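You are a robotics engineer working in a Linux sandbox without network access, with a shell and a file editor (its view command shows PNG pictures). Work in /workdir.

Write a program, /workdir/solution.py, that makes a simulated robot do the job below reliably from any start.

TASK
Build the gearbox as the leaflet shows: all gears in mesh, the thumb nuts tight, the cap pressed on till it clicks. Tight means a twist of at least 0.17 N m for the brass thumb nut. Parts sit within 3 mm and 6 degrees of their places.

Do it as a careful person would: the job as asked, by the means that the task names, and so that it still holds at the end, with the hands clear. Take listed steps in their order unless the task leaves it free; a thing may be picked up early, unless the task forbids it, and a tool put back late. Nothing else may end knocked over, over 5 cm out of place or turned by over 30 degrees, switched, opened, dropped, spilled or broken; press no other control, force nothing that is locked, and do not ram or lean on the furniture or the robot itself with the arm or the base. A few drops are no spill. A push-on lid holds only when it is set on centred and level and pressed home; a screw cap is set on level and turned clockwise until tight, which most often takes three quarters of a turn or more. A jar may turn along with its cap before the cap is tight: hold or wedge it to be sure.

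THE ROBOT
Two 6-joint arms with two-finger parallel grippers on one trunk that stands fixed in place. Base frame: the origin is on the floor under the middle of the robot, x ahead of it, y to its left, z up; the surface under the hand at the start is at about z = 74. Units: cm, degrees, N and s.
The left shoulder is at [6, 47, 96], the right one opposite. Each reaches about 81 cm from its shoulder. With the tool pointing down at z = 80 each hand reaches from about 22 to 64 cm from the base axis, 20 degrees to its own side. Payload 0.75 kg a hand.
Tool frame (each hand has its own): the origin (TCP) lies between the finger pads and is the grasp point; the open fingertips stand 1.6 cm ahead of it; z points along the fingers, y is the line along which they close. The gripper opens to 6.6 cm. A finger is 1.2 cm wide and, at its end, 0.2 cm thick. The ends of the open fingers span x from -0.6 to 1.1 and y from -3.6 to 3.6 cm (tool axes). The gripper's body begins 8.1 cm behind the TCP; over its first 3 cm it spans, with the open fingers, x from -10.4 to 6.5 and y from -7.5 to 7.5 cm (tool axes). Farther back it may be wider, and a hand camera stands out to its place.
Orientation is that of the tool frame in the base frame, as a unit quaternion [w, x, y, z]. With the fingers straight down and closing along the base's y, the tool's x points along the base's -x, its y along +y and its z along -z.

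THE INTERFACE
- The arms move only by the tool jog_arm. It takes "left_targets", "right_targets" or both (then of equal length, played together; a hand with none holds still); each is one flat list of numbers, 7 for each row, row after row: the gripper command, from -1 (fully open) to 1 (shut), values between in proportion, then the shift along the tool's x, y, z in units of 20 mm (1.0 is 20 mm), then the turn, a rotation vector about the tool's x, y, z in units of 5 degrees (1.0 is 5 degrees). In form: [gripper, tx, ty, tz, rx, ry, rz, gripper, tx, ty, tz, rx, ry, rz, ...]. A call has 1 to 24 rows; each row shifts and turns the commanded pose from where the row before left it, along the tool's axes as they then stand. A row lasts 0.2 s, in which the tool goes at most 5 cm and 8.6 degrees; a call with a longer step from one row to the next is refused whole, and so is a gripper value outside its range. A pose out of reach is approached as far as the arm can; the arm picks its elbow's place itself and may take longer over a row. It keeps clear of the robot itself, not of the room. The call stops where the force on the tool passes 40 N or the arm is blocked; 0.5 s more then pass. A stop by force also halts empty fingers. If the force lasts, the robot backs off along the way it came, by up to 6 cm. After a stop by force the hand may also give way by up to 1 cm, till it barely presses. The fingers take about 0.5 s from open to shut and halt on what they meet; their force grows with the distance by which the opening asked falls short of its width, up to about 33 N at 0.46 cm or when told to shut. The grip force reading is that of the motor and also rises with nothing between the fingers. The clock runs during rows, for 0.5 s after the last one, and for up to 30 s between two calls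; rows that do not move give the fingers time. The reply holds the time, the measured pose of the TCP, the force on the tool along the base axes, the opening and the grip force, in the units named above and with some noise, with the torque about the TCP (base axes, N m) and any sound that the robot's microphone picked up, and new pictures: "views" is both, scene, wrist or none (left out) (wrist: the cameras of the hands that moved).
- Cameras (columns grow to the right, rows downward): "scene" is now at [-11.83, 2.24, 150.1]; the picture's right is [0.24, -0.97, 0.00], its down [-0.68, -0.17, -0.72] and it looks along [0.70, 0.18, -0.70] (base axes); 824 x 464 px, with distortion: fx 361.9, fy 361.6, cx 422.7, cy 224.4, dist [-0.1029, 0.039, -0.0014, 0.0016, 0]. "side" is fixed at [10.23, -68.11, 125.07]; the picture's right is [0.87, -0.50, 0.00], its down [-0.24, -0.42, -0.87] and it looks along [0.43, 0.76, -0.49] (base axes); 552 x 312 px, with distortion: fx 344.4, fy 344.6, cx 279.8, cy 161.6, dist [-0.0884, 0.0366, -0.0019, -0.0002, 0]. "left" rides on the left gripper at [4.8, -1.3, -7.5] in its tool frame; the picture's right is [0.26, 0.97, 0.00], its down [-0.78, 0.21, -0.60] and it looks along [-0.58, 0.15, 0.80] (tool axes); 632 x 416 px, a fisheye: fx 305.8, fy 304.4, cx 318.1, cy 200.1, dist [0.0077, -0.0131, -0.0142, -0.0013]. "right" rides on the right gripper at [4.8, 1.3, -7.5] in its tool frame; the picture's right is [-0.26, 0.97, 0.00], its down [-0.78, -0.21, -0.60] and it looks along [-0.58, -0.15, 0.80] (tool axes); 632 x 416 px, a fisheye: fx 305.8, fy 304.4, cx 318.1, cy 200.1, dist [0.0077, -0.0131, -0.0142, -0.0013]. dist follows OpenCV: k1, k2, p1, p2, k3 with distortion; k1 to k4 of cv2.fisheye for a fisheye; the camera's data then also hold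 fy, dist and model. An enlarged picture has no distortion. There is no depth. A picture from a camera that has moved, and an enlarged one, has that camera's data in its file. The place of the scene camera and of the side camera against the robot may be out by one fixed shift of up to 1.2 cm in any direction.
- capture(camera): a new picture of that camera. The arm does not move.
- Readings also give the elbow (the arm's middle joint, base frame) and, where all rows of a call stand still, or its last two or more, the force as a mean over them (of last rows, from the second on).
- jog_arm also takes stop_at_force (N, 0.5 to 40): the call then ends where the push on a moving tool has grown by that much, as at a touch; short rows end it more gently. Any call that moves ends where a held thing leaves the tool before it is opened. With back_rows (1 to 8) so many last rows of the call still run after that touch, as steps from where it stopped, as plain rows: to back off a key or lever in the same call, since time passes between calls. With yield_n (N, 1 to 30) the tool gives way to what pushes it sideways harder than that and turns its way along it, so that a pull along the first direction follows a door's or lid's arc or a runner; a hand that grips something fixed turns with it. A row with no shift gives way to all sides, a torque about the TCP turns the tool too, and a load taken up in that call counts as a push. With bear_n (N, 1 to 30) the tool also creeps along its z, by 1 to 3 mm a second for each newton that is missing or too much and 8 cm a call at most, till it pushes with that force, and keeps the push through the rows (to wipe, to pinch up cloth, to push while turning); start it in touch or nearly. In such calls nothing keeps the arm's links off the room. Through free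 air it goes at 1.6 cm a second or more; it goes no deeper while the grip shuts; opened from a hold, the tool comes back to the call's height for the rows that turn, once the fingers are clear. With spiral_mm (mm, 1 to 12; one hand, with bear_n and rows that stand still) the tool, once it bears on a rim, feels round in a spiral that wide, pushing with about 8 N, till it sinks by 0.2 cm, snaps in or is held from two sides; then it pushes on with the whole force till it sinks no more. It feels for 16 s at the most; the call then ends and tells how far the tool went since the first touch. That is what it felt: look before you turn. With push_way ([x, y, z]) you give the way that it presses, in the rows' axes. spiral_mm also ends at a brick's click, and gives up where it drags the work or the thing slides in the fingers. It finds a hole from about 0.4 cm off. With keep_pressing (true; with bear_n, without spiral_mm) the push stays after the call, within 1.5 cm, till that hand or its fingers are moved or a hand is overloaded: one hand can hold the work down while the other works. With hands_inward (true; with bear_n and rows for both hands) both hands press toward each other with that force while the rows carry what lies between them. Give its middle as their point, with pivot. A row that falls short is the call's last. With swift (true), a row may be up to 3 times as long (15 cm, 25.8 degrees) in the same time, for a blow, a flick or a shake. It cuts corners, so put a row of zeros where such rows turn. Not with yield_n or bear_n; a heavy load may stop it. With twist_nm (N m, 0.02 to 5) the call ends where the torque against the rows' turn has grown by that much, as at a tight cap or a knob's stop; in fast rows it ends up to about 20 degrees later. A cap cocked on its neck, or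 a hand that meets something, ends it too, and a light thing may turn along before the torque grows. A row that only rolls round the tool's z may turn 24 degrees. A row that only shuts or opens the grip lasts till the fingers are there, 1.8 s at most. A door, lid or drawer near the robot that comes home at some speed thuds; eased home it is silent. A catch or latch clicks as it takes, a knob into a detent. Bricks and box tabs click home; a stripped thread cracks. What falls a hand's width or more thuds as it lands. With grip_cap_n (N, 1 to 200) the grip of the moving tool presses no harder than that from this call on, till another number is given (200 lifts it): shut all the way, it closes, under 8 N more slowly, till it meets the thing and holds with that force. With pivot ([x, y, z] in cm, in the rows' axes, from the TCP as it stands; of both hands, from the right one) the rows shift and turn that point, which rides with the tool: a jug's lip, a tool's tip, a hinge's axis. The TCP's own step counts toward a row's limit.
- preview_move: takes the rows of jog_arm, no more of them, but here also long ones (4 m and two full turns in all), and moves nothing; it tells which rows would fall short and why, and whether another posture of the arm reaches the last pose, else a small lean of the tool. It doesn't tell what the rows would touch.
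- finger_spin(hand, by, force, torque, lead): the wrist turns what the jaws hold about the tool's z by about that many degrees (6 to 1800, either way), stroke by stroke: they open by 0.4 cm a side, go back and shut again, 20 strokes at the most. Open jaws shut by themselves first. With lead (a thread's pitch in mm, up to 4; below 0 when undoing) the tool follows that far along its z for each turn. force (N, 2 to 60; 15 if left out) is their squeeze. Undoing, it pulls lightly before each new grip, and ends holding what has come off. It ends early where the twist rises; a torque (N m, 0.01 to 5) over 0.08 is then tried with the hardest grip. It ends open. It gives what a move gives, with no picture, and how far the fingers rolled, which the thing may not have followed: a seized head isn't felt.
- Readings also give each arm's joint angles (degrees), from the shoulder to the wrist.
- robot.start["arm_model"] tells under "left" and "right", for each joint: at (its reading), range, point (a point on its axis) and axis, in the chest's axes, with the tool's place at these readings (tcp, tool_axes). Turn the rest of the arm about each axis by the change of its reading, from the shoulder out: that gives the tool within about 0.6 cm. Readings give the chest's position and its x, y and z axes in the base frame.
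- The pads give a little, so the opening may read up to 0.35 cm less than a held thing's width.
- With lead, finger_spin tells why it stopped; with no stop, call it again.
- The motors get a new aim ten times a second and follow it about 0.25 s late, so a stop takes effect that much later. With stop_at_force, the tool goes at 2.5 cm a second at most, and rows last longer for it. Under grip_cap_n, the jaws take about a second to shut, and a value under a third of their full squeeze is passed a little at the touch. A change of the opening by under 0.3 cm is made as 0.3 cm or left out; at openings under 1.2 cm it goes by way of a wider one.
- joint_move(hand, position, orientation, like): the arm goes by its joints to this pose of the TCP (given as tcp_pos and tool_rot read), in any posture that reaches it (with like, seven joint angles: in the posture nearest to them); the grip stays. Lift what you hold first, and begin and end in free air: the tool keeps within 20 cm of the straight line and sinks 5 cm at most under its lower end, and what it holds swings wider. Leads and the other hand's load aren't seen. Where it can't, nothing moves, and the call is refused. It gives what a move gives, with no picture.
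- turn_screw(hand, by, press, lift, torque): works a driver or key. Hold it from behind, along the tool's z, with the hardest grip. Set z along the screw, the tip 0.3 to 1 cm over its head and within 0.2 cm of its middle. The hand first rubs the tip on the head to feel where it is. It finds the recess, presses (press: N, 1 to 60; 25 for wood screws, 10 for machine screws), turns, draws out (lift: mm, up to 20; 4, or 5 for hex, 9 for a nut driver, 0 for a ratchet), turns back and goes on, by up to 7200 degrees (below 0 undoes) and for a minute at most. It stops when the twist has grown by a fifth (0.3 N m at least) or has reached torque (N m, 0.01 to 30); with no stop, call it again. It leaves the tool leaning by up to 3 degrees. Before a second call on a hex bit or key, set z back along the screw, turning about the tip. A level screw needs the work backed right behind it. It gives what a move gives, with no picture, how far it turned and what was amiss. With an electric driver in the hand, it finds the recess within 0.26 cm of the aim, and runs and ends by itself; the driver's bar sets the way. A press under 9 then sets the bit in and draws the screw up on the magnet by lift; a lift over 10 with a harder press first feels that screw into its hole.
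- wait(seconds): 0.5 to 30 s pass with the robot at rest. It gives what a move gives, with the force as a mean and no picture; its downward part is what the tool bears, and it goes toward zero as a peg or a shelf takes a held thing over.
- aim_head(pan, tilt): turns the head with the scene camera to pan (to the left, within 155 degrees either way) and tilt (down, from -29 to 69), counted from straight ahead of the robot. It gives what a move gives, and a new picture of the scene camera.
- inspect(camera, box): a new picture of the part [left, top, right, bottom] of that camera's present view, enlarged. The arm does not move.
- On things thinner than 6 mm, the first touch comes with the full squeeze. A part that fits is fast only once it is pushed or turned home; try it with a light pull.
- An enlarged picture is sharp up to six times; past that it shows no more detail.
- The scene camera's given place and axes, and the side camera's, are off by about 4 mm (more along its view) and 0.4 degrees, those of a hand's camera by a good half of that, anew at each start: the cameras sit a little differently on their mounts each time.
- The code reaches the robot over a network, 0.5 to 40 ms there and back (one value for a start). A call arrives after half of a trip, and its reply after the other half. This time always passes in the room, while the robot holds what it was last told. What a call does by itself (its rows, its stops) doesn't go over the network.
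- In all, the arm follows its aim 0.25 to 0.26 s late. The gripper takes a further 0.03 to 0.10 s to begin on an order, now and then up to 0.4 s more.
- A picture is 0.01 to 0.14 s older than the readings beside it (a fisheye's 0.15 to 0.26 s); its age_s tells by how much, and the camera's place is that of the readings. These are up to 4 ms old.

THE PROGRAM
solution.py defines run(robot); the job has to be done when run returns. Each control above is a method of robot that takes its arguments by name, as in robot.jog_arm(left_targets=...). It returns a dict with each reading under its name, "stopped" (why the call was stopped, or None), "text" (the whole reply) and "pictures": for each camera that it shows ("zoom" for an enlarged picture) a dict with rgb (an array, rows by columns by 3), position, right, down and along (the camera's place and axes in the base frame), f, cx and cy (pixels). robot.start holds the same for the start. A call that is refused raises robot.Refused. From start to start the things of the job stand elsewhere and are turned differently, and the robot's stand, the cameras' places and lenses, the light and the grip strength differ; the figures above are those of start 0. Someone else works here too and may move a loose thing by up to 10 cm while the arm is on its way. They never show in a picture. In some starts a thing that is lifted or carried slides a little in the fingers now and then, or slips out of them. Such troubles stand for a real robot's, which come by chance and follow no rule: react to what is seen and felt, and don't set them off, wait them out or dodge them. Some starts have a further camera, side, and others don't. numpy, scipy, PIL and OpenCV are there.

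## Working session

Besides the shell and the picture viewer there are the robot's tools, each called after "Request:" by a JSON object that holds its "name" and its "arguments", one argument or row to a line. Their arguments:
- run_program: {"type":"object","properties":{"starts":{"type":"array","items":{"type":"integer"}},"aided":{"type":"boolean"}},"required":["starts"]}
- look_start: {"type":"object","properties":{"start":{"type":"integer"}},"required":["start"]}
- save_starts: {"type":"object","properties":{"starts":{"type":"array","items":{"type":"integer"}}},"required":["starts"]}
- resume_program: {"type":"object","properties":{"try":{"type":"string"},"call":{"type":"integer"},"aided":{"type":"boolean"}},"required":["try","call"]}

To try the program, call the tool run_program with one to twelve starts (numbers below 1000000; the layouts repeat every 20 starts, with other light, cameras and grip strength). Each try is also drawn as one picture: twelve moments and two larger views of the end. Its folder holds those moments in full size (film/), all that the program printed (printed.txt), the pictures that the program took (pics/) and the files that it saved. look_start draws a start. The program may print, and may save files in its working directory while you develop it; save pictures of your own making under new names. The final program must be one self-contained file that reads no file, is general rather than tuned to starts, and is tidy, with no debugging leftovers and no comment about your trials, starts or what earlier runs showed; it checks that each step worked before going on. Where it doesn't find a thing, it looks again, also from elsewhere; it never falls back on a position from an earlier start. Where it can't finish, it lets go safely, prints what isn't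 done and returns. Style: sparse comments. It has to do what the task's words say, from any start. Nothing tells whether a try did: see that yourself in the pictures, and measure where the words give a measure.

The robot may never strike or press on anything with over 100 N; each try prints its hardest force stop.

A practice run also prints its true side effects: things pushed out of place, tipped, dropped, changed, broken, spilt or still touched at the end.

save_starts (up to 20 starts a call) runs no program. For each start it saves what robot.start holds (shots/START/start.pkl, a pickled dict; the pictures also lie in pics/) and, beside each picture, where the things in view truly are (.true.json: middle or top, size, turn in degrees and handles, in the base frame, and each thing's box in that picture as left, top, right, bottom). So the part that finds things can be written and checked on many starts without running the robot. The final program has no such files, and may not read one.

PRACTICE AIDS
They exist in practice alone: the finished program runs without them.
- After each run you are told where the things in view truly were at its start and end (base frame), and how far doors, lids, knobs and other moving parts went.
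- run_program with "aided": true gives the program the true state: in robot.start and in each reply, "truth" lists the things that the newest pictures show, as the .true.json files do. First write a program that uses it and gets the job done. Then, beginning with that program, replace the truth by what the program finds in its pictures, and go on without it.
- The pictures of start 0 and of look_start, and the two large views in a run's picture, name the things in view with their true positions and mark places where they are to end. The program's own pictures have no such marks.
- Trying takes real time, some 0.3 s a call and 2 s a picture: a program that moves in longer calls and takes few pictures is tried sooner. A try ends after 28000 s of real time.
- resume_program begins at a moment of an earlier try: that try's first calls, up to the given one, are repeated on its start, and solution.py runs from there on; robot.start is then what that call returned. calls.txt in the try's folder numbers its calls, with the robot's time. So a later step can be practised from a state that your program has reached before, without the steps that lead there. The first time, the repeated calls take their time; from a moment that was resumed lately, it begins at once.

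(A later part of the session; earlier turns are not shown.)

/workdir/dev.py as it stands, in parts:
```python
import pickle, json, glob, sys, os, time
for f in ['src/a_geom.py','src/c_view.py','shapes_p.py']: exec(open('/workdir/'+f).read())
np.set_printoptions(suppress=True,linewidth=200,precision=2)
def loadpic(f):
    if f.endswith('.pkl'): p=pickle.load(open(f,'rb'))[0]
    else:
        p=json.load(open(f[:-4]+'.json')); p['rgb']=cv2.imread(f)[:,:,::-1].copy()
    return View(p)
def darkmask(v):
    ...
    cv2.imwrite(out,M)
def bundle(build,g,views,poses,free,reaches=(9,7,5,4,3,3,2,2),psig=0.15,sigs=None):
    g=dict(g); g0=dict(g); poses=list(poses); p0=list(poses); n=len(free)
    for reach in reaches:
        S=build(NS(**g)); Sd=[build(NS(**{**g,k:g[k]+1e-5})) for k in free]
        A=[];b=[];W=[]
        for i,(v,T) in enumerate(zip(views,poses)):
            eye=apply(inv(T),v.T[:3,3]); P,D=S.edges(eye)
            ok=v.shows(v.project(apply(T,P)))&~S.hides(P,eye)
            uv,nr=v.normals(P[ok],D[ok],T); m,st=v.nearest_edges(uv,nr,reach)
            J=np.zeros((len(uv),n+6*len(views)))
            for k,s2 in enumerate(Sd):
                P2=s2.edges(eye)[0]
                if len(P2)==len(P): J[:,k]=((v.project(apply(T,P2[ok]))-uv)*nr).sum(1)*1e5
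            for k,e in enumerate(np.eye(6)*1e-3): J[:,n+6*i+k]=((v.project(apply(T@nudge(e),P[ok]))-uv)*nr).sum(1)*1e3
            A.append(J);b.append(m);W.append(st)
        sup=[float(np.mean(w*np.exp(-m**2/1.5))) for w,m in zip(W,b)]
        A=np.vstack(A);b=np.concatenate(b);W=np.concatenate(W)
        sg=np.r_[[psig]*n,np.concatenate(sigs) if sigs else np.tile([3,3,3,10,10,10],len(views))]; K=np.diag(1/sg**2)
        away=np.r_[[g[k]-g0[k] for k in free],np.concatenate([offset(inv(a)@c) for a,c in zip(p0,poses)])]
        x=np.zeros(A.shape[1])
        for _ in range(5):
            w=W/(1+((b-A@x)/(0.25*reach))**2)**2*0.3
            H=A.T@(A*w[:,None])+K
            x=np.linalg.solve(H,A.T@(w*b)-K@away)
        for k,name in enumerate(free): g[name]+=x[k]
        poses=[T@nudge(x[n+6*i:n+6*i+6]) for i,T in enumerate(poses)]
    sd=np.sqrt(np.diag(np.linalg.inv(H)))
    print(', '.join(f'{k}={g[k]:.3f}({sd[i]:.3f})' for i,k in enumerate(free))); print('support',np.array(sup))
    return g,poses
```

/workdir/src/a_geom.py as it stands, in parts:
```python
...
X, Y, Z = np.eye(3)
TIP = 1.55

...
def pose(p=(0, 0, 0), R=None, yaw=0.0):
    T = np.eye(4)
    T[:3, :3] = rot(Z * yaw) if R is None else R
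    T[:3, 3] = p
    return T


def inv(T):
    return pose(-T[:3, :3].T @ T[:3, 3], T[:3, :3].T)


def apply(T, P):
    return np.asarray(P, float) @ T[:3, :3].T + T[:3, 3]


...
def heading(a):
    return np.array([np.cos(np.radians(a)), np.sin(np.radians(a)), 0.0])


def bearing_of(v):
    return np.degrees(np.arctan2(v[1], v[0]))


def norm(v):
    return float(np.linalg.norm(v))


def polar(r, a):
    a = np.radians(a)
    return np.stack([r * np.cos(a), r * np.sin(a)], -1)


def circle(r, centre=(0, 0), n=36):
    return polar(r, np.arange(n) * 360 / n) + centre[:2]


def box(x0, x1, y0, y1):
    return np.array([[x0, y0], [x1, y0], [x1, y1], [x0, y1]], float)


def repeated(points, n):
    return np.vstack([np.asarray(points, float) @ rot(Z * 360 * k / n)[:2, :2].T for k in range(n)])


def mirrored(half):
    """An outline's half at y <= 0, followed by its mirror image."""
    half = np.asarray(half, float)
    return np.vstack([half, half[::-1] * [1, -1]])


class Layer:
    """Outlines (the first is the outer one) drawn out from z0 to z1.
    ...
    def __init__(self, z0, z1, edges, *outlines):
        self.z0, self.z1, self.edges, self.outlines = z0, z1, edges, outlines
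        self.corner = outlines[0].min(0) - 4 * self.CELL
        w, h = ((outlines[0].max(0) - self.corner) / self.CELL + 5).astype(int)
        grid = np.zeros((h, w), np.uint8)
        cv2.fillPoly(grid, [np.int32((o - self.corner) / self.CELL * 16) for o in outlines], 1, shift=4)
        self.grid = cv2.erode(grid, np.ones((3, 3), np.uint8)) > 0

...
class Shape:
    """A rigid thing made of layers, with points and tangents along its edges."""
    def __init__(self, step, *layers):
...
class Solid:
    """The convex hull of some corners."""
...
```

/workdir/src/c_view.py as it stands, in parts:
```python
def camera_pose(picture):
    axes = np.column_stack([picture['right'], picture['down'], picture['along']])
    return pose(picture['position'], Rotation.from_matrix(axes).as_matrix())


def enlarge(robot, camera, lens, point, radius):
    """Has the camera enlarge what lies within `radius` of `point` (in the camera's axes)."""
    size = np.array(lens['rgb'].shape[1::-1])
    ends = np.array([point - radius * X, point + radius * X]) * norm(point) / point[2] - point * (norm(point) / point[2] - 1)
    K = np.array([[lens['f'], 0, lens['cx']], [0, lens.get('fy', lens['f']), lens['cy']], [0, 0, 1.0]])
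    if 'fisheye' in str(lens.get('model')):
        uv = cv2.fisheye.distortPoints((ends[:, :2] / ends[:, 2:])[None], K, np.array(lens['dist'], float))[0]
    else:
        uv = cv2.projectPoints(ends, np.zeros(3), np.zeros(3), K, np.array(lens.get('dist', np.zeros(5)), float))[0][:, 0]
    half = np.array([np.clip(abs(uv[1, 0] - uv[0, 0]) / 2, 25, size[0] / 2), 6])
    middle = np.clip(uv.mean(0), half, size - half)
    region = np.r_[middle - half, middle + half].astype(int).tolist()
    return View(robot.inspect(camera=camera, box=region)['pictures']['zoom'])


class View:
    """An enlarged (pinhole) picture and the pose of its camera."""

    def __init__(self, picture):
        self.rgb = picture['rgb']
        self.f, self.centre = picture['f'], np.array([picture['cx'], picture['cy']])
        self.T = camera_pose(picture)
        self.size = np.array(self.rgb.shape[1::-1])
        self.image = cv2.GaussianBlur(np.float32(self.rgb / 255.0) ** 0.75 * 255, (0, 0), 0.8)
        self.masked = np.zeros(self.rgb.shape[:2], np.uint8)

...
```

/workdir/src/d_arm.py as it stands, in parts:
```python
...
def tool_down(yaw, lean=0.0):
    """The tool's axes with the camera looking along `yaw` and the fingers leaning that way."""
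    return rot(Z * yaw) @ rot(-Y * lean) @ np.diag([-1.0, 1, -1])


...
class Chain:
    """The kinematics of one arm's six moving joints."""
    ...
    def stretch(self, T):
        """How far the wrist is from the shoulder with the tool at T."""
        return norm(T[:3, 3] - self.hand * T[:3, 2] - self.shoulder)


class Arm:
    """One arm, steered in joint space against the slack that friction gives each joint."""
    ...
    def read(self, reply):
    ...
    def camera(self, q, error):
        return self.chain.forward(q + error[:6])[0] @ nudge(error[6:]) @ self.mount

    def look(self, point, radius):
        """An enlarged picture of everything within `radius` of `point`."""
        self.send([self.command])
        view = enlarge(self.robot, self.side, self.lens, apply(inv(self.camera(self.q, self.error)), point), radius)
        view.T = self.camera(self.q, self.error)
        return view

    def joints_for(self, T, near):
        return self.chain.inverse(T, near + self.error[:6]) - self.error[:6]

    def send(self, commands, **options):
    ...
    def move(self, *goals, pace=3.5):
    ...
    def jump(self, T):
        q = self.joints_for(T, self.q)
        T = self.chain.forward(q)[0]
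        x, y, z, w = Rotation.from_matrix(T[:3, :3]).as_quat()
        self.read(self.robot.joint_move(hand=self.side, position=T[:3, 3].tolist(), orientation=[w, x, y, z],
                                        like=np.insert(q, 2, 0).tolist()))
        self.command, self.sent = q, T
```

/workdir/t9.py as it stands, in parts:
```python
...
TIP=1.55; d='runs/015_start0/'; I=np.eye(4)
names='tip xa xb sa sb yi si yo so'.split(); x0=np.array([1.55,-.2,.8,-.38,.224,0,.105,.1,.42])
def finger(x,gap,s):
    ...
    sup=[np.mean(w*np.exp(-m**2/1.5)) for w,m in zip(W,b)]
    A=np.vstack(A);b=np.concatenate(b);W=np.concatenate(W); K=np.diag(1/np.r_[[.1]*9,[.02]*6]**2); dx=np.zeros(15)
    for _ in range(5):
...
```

View /workdir/v/m2.png

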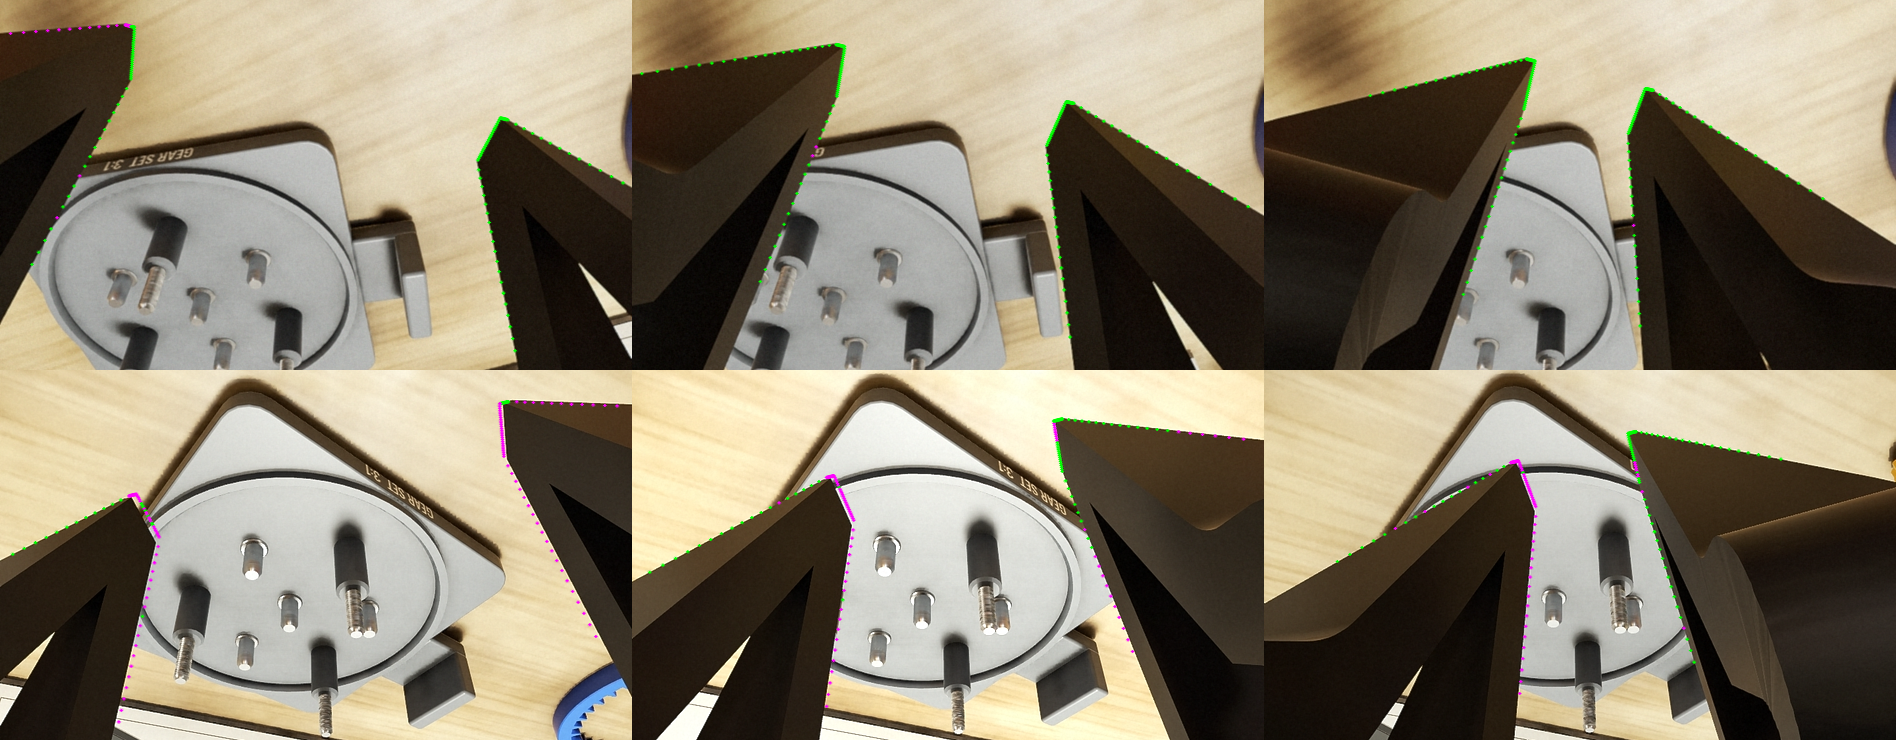

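```bash
cd /workdir; sed -i 's/x0=np.array(\[1.55,/x0=np.array([1.6,/; s/np.r_\[\[.1\]\*9,\[.02\]\*6\]/np.r_[[.002],[.1]*8,[.1]*6]/' t9.py; python3 t9.py; sed -i 's/TIP = 1.55/TIP = 1.6/' src/a_geom.py
```

```text
{'tip': 1.6, 'xa': -0.179, 'xb': 0.833, 'sa': -0.365, 'sb': 0.18, 'yi': -0.008, 'si': 0.101, 'yo': 0.14, 'so': 0.487} [ 0.01 -0.06  0.05  0.04  0.   -0.18] [0.82 0.92 0.84 0.95 0.83 0.91 0.85 0.57 0.89 0.65 0.87 0.7 ] [6.59, 4.0, 2.0, 6.59, 4.0, 2.0]
```

```bash
cd /workdir; cat > src/b_parts.py <<'E'


def gear_layers():
    full = repeated(mirrored([(1.41, -0.24), (1.8, -0.235), (2.07, -0.065)]), 12)
    roof = repeated(mirrored([(1.41, -0.147), (1.8, -0.1), (2.07, -0.038)]), 12)
    return Layer(0.1, 1.0, 't', full), Layer(1.0, 1.2, 't', roof)


def base_shape():
    plate = repeated(polar(1.18, np.linspace(0, 90, 6)) + 6.105, 4)
    layers = [Layer(0.2, 1.2, 't', plate), Layer(1.2, 1.4, 'b', circle(7.155, n=120), circle(6.65, n=120)),
              Layer(1.4, 1.61, 't', circle(7.155, n=120), circle(6.78, n=120)),
              Layer(0, 3.41, 'ts', box(-10.03, -9.18, -1.96, 1.96)), Layer(0, 1.2, '', box(-9.18, -7, -1.96, 1.96))]
    for p in PINS:
        layers += [Layer(1.2, 1.33, 't', circle(0.535, p, 14)), Layer(1.33, 2.5, 's', circle(0.38, p, 24)),
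                   Layer(2.5, 2.75, 't', circle(0.265, p, 12))]
    for p in STUDS:
        layers += [Layer(1.2, 3.68, 'tbs', circle(0.645, p, 20)), Layer(3.68, 5.72, 's', circle(0.3, p, 24)),
                   Layer(5.72, 5.82, 't', circle(0.2, p, 12))]
    return Shape(0.25, *layers)


def bearing_shape():
    return Shape(0.12, Layer(0, 0.7, 'ts', circle(1.08), circle(0.445, n=18)),
                 Layer(0.69, 0.7, 't', circle(0.935), circle(0.62, n=24)))


def ring_shape():
    def teeth(root, tip):
        return repeated([(5.745, -root), (5.167, -tip), (5.167, tip), (5.745, root)], 36)
    return Shape(0.3, Layer(0, 0.95, '', circle(6.6, n=120), teeth(0.34, 0.1)),
                 Layer(0.95, 1.19, 't', circle(6.528, n=120), teeth(0.196, 0.063)))


def planet_shape():
    return Shape(0.16, *gear_layers(), Layer(1.2, 2.2, 'tbs', circle(1.104)),
                 Layer(2.2, 2.3, 't', circle(1.005), circle(0.448, n=18)))


def sun_shape():
    return Shape(0.16, *gear_layers(), Layer(1.2, 5.4, 'tbs', circle(0.95)), Layer(5.4, 6.25, 'tbs', circle(0.75, n=6)),
                 Layer(6.25, 6.4, 't', circle(0.618, n=6)), Layer(6.4, 7.1, 'ts', circle(0.403, n=16)),
                 Layer(7.1, 7.2, 't', circle(0.302, n=16)))


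def cover_shape():
    arm = np.vstack([polar(1.81, np.linspace(-55, -25.9, 4)), polar(1.112, np.linspace(-134.7, -45.3, 7)) + (4.2, 0),
                     [(6.6, -0.79)]])
    outline = repeated(mirrored(arm), 3)
    holes = [circle(0.341, p, 12) for p in polar(4.2, np.array([0, 120, 240]))]
    legs = [Layer(0, 1.31, 'bs', leg) for leg in repeated(box(5.82, 6.6, -0.79, 0.79), 3).reshape(3, 4, 2)]
    return Shape(0.25, Layer(1.31, 1.5, 'b', outline), Layer(1.5, 2.2, 't', outline, circle(1.03, n=24), *holes), *legs)


def nut_shape():
    return Shape(0.12, Layer(0.35, 1.45, 'bs', circle(1.15)), Layer(1.45, 1.6, 't', circle(1.045), circle(0.341, n=14)))


def crank_shape():
    arm = mirrored([(1.07, -0.74), (5.45, -0.74), (5.8, -0.364)])
    return Shape(0.2, Layer(0, 0.2, 'b', circle(1.303)), Layer(0.2, 0.95, 'ts', circle(1.303), circle(0.768, n=6)),
                 Layer(0, 0.89, 't', arm), Layer(1.6, 2.9, 's', circle(0.74, (5, 0), 24)),
                 Layer(2.9, 3.29, 't', circle(0.507, (5, 0), 18)))


def cap_shape():
    return Shape(0.12, Layer(0, 1.21, 'tbs', circle(1.003)), Layer(1.21, 1.4, '', circle(0.3, n=8)))


def fingers(gap, length=4.5):
    """The two tapering fingers, from their tips back, in the tool's axes."""
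    return [Solid([(x, side * (gap / 2 + y), TIP - h) for h in (0, length) for x in (-0.18 - 0.365 * h, 0.83 + 0.183 * h)
                   for y in (0.1 * h, 0.14 + 0.48 * h)]) for side in (1, -1)]


def block(xs, ys, zs):
    return Solid([(x, y, z) for x in xs for y in ys for z in zs])


def knuckles(gap):
    """The fingers' thick roots."""
    return [Solid([(x, side * (gap / 2 + y), TIP - h) for h, xs, ys in (
        (4.5, (-1.85, 1.7), (0.45, 2.3)), (5.6, (-2.3, 2.0), (0.55, 2.6)), (6.6, (-2.7, 3.0), (0.65, 2.6)),
        (9.2, (-2.9, 3.0), (0.7, 2.6))) for x in xs for y in ys]) for side in (1, -1)]


PINS = np.vstack([(0, 0), polar(3.6, np.array([90, 210, 330]))])
STUDS = polar(4.2, np.array([30, 150, 270]))
SHAPES = dict(base=base_shape(), bearing=bearing_shape(), ring=ring_shape(), planet=planet_shape(), sun=sun_shape(),
              cover=cover_shape(), nut=nut_shape(), crank=crank_shape(), cap=cap_shape())
PALM = [block((-2.8, 3.3), (-7.5, 7.5), (-7.6, -11)), block((3.3, 6.5), (-2.3, 2.3), (-7.2, -10)),
        block((-11.5, 0), (-3, 3), (-9.8, -16))]
E
python3 - <<'E'
s=open('/workdir/src/c_view.py').read()
a=s.index('def enlarge('); b=s.index('class View:')
s=s[:a]+'''def enlarge(robot, camera, lens, middle, half):
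    """An enlarged picture `half` to either side of `middle`, both given in the plane 1 cm before the camera."""
    size = np.array(lens['rgb'].shape[1::-1])
    ends = np.array([[middle[0] + k * half, middle[1], 1] for k in (-1, 1)])
    K = np.array([[lens['f'], 0, lens['cx']], [0, lens.get('fy', lens['f']), lens['cy']], [0, 0, 1.0]])
    if lens.get('model') == 'fisheye':
        uv = cv2.fisheye.distortPoints(ends[None, :, :2].copy(), K, np.array(lens['dist'], float))[0]
    else:
        uv = cv2.projectPoints(ends, np.zeros(3), np.zeros(3), K, np.array(lens.get('dist', np.zeros(5)), float))[0][:, 0]
    extent = np.array([np.clip(abs(uv[1, 0] - uv[0, 0]) / 2, 25, size[0] / 2), 6])
    centre = np.clip(uv.mean(0), extent, size - extent)
    return robot.inspect(camera=camera, box=np.r_[centre - extent, centre + extent].astype(int).tolist())['pictures']['zoom']


def panorama(robot, tilt=55):
    """The whole work area in one large picture, pieced together from enlargements of the head camera."""
    lens = robot.aim_head(pan=0, tilt=tilt)['pictures']['scene']
    f, size = 1700.0, np.array([2100, 800])
    total, weight = np.zeros((*size[::-1], 3), np.float32), np.zeros((*size[::-1], 1), np.float32)
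    for middle in [(x, y) for x in (0, -0.4, 0.4) for y in (-0.113, 0.113)]:
        tile = enlarge(robot, 'scene', lens, middle, 0.225)
        k = f / tile['f']
        M = np.array([[k, 0, size[0] / 2 - k * tile['cx']], [0, k, size[1] / 2 - k * tile['cy']]])
        share = np.minimum.outer(*[np.minimum(np.arange(n), np.arange(n)[::-1]) for n in tile['rgb'].shape[:2]])
        image = cv2.warpAffine(np.float32(tile['rgb']), M, size, flags=cv2.INTER_CUBIC, borderMode=cv2.BORDER_REPLICATE)
        share = cv2.warpAffine(np.float32(share), M, size)[..., None]
        total, weight = total + image * share, weight + share
    rgb = np.uint8((total / np.maximum(weight, 1e-3)).clip(0, 255))
    return View(rgb, f, size / 2, camera_pose(tile))


'''+s[b:]
s=s.replace('''    def __init__(self, picture):
        self.rgb = picture['rgb']
        self.f, self.centre = picture['f'], np.array([picture['cx'], picture['cy']])
        self.T = camera_pose(picture)
''','''    def __init__(self, rgb, f, centre, T):
        self.rgb, self.f, self.centre, self.T = rgb, f, np.array(centre, float), T
''')
open('/workdir/src/c_view.py','w').write(s)
s=open('/workdir/src/d_arm.py').read()
a=s.index('        view = enlarge('); b=s.index('    def joints_for(')
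s=s[:a]+'''        T = self.camera(self.q, self.error)
        p = apply(inv(T), point)
        picture = enlarge(self.robot, self.side, self.lens, p / p[2], radius * norm(p) / p[2] ** 2)
        return View(picture['rgb'], picture['f'], (picture['cx'], picture['cy']), T)

'''+s[b:]
open('/workdir/src/d_arm.py','w').write(s)
s=open('/workdir/dev.py').read()
s=s.replace("['src/a_geom.py','src/c_view.py','shapes_p.py']","['src/a_geom.py','src/b_parts.py','src/c_view.py','src/d_arm.py']").replace("return View(p)","return View(p['rgb'],p['f'],(p['cx'],p['cy']),camera_pose(p))")
s=s[:s.index('def bundle')]
open('/workdir/dev.py','w').write(s)
E
cat > body.py <<'E'
import pickle
def save(v,name,**kw):
    pickle.dump((dict(rgb=v.rgb,f=v.f,cx=v.centre[0],cy=v.centre[1],position=v.T[:3,3],right=v.T[:3,0],down=v.T[:3,1],along=v.T[:3,2]),kw),open(name+'.pkl','wb'))
def run(robot):
    L,R=Arm(robot,'left'),Arm(robot,'right')
    L.jump(pose([20,40,105],tool_down(0))); R.jump(pose([20,-40,105],tool_down(0)))
    v=panorama(robot); truth=robot.capture(camera='scene')['truth']
    save(v,'scene',truth=truth,start={k:v for k,v in robot.start.items()})
    b=truth[0]; c=np.r_[b['centre'][:2],75]+1.4*heading(b['yaw'])
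    for A in (L,R):
        az=bearing_of(c-A.chain.shoulder); A.grip=-.6
        for k,(dy,lean) in enumerate(((0,25),(35,24),(-35,24),(0,6))):
            for back in range(7,25):
                T=pose(c*[1,1,0]-back*heading(az+dy*.6)+Z*88,tool_down(az+dy,lean))
                if A.chain.stretch(T)<56: break
            A.move(T); save(A.look(c,11),f'{A.side}{k}',q=A.q,gap=A.gap)
        A.move(pose([20,40 if A is L else -40,105],tool_down(0)))
E
cat > mk0.sh <<'E'
cat src/a_geom.py src/b_parts.py src/c_view.py src/d_arm.py body.py > solution.py
E
sh mk0.sh; python3 -c "import dev"
```

```text
(no output)
```

Request:
{"name": "run_program", "arguments": {
  "starts": [100],
  "aided": true
}}

```text
start 100: the program ran to its end; ended at 36 s after 36 calls; force stops 0; side effects: none; picture: runs/016_start100/film.png
truly, at the start (base frame, cm): gearbox base middle [52.5, 2.8, 76.9], turned -104.0 degrees; skate bearing middle [29.9, -6.8, 75.5], turned -71.0 degrees; skate bearing middle [31.7, -11.9, 75.5], turned -71.0 degrees; skate bearing middle [33.5, -17.0, 75.5], turned -71.0 degrees; skate bearing middle [35.3, -22.1, 75.5], turned -71.0 degrees; ring gear middle [53.2, 27.1, 74.6], turned 171.0 degrees; planet gear middle [30.5, 26.7, 75.1], turned -82.0 degrees; planet gear middle [37.0, 27.5, 75.1], turned -81.0 degrees; planet gear middle [32.6, 5.6, 75.1], turned -35.0 degrees; sun gear middle [40.6, 20.7, 77.6], turned -95.0 degrees; three-armed cover middle [50.9, -17.4, 75.1], turned 94.0 degrees; hand crank middle [31.3, 18.1, 75.7], turned 144.0 degrees; brass thumb nut middle [39.9, 11.8, 74.8], turned -129.0 degrees; brass thumb nut middle [32.6, -27.4, 74.8], turned -22.0 degrees; brass thumb nut middle [41.7,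 -15.5, 74.8], turned 31.0 degrees; shaft cap middle [47.5, -26.7, 74.7], turned -155.0 degrees
truly, at the end (base frame, cm): gearbox base middle [52.5, 2.8, 76.9], turned -104.0 degrees; skate bearing middle [29.9, -6.8, 75.5], turned -71.0 degrees; skate bearing middle [31.7, -11.9, 75.5], turned -71.0 degrees; skate bearing middle [33.5, -17.0, 75.5], turned -71.0 degrees; skate bearing middle [35.3, -22.1, 75.5], turned -71.0 degrees; ring gear middle [53.2, 27.1, 74.6], turned 171.0 degrees; planet gear middle [30.5, 26.7, 75.1], turned -82.0 degrees; planet gear middle [37.0, 27.5, 75.1], turned -81.0 degrees; planet gear middle [32.6, 5.6, 75.1], turned -35.0 degrees; sun gear middle [40.6, 20.7, 77.6], turned -95.0 degrees; three-armed cover middle [50.9, -17.4, 75.1], turned 94.0 degrees; hand crank middle [31.3, 18.1, 75.7], turned 144.0 degrees; brass thumb nut middle [39.9, 11.8, 74.8], turned -129.0 degrees; brass thumb nut middle [32.6, -27.4, 74.8], turned -22.0 degrees; brass thumb nut middle [41.7, -15.5, 74.8], turned 31.0 degrees; shaft cap middle [47.5, -26.7, 74.7], turned -155.0 degrees
```

```bash
cd /workdir; cat > t5.py <<'E'
from dev import *
d='runs/016_start100/'
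a=cv2.resize(loadpic(d+'scene.pkl').rgb[:,:,::-1],(1600,610),interpolation=cv2.INTER_AREA)
b=np.hstack([cv2.resize(loadpic(f'{d}{s}{k}.pkl').rgb[:,:,::-1],(200,200),interpolation=cv2.INTER_AREA) for s in ('left','right') for k in range(4)])
cv2.imwrite('v/m2.png',np.vstack([a,b]))
E
python3 t5.py
```

```text
(no output)
```

View /workdir/v/m2.png

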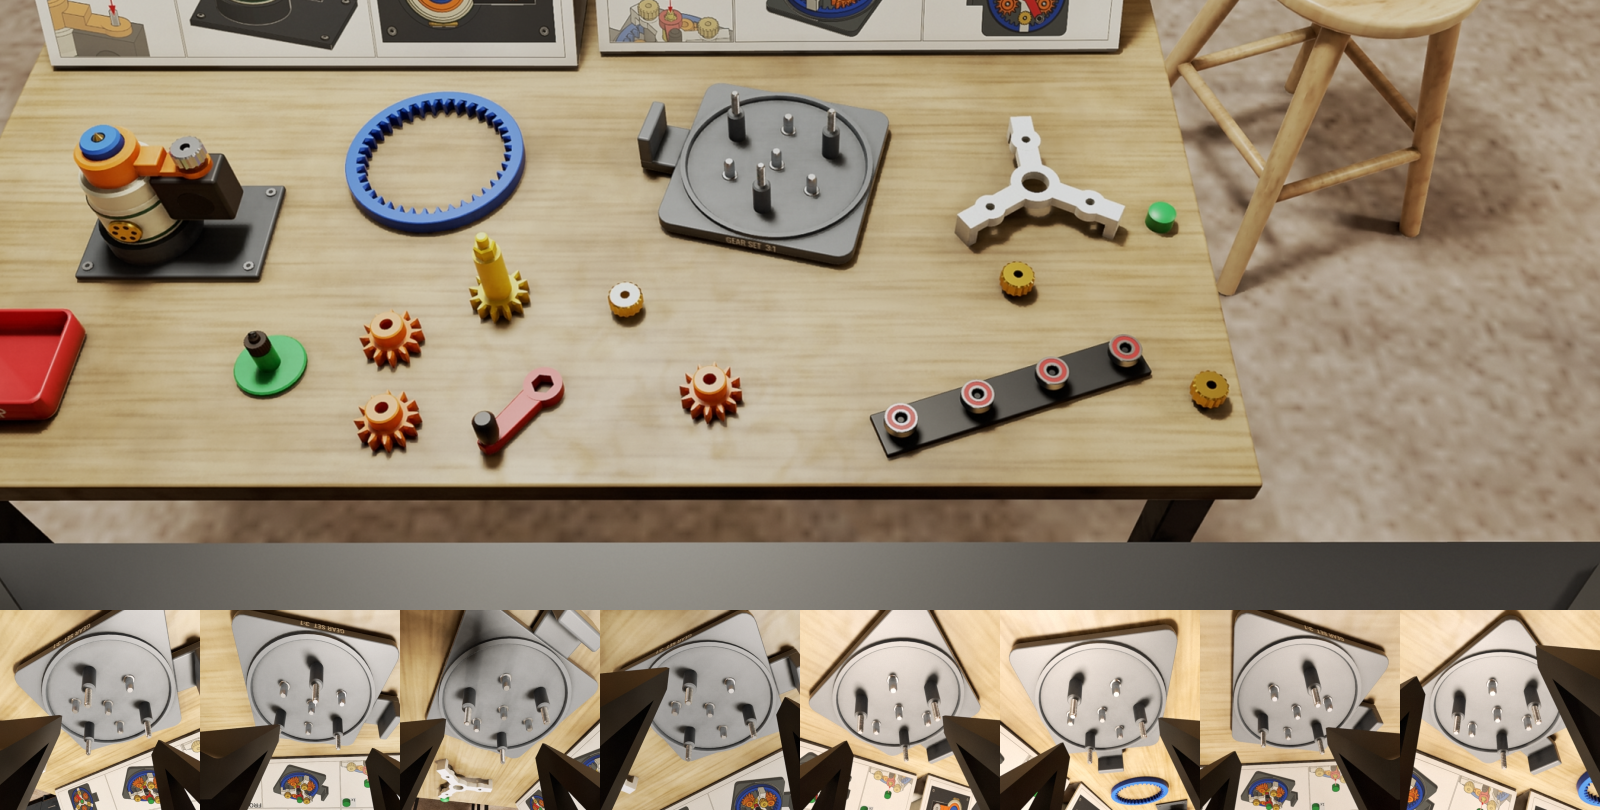

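```bash
cd /workdir; ls; wc -l src/*.py body.py dev.py
```

```text
arm0.py
body.py
dev.py
kin.py
mk0.sh
mont.py
pics
runs
shapes_p.py
shots
solution.py
src
start0
t1.py
t2.py
t3.py
t4.py
t5.py
t6.py
t7.py
t8.py
t9.py
v
  187 src/a_geom.py
   92 src/b_parts.py
  163 src/c_view.py
  151 src/d_arm.py
   17 body.py
   30 dev.py
  640 total
```

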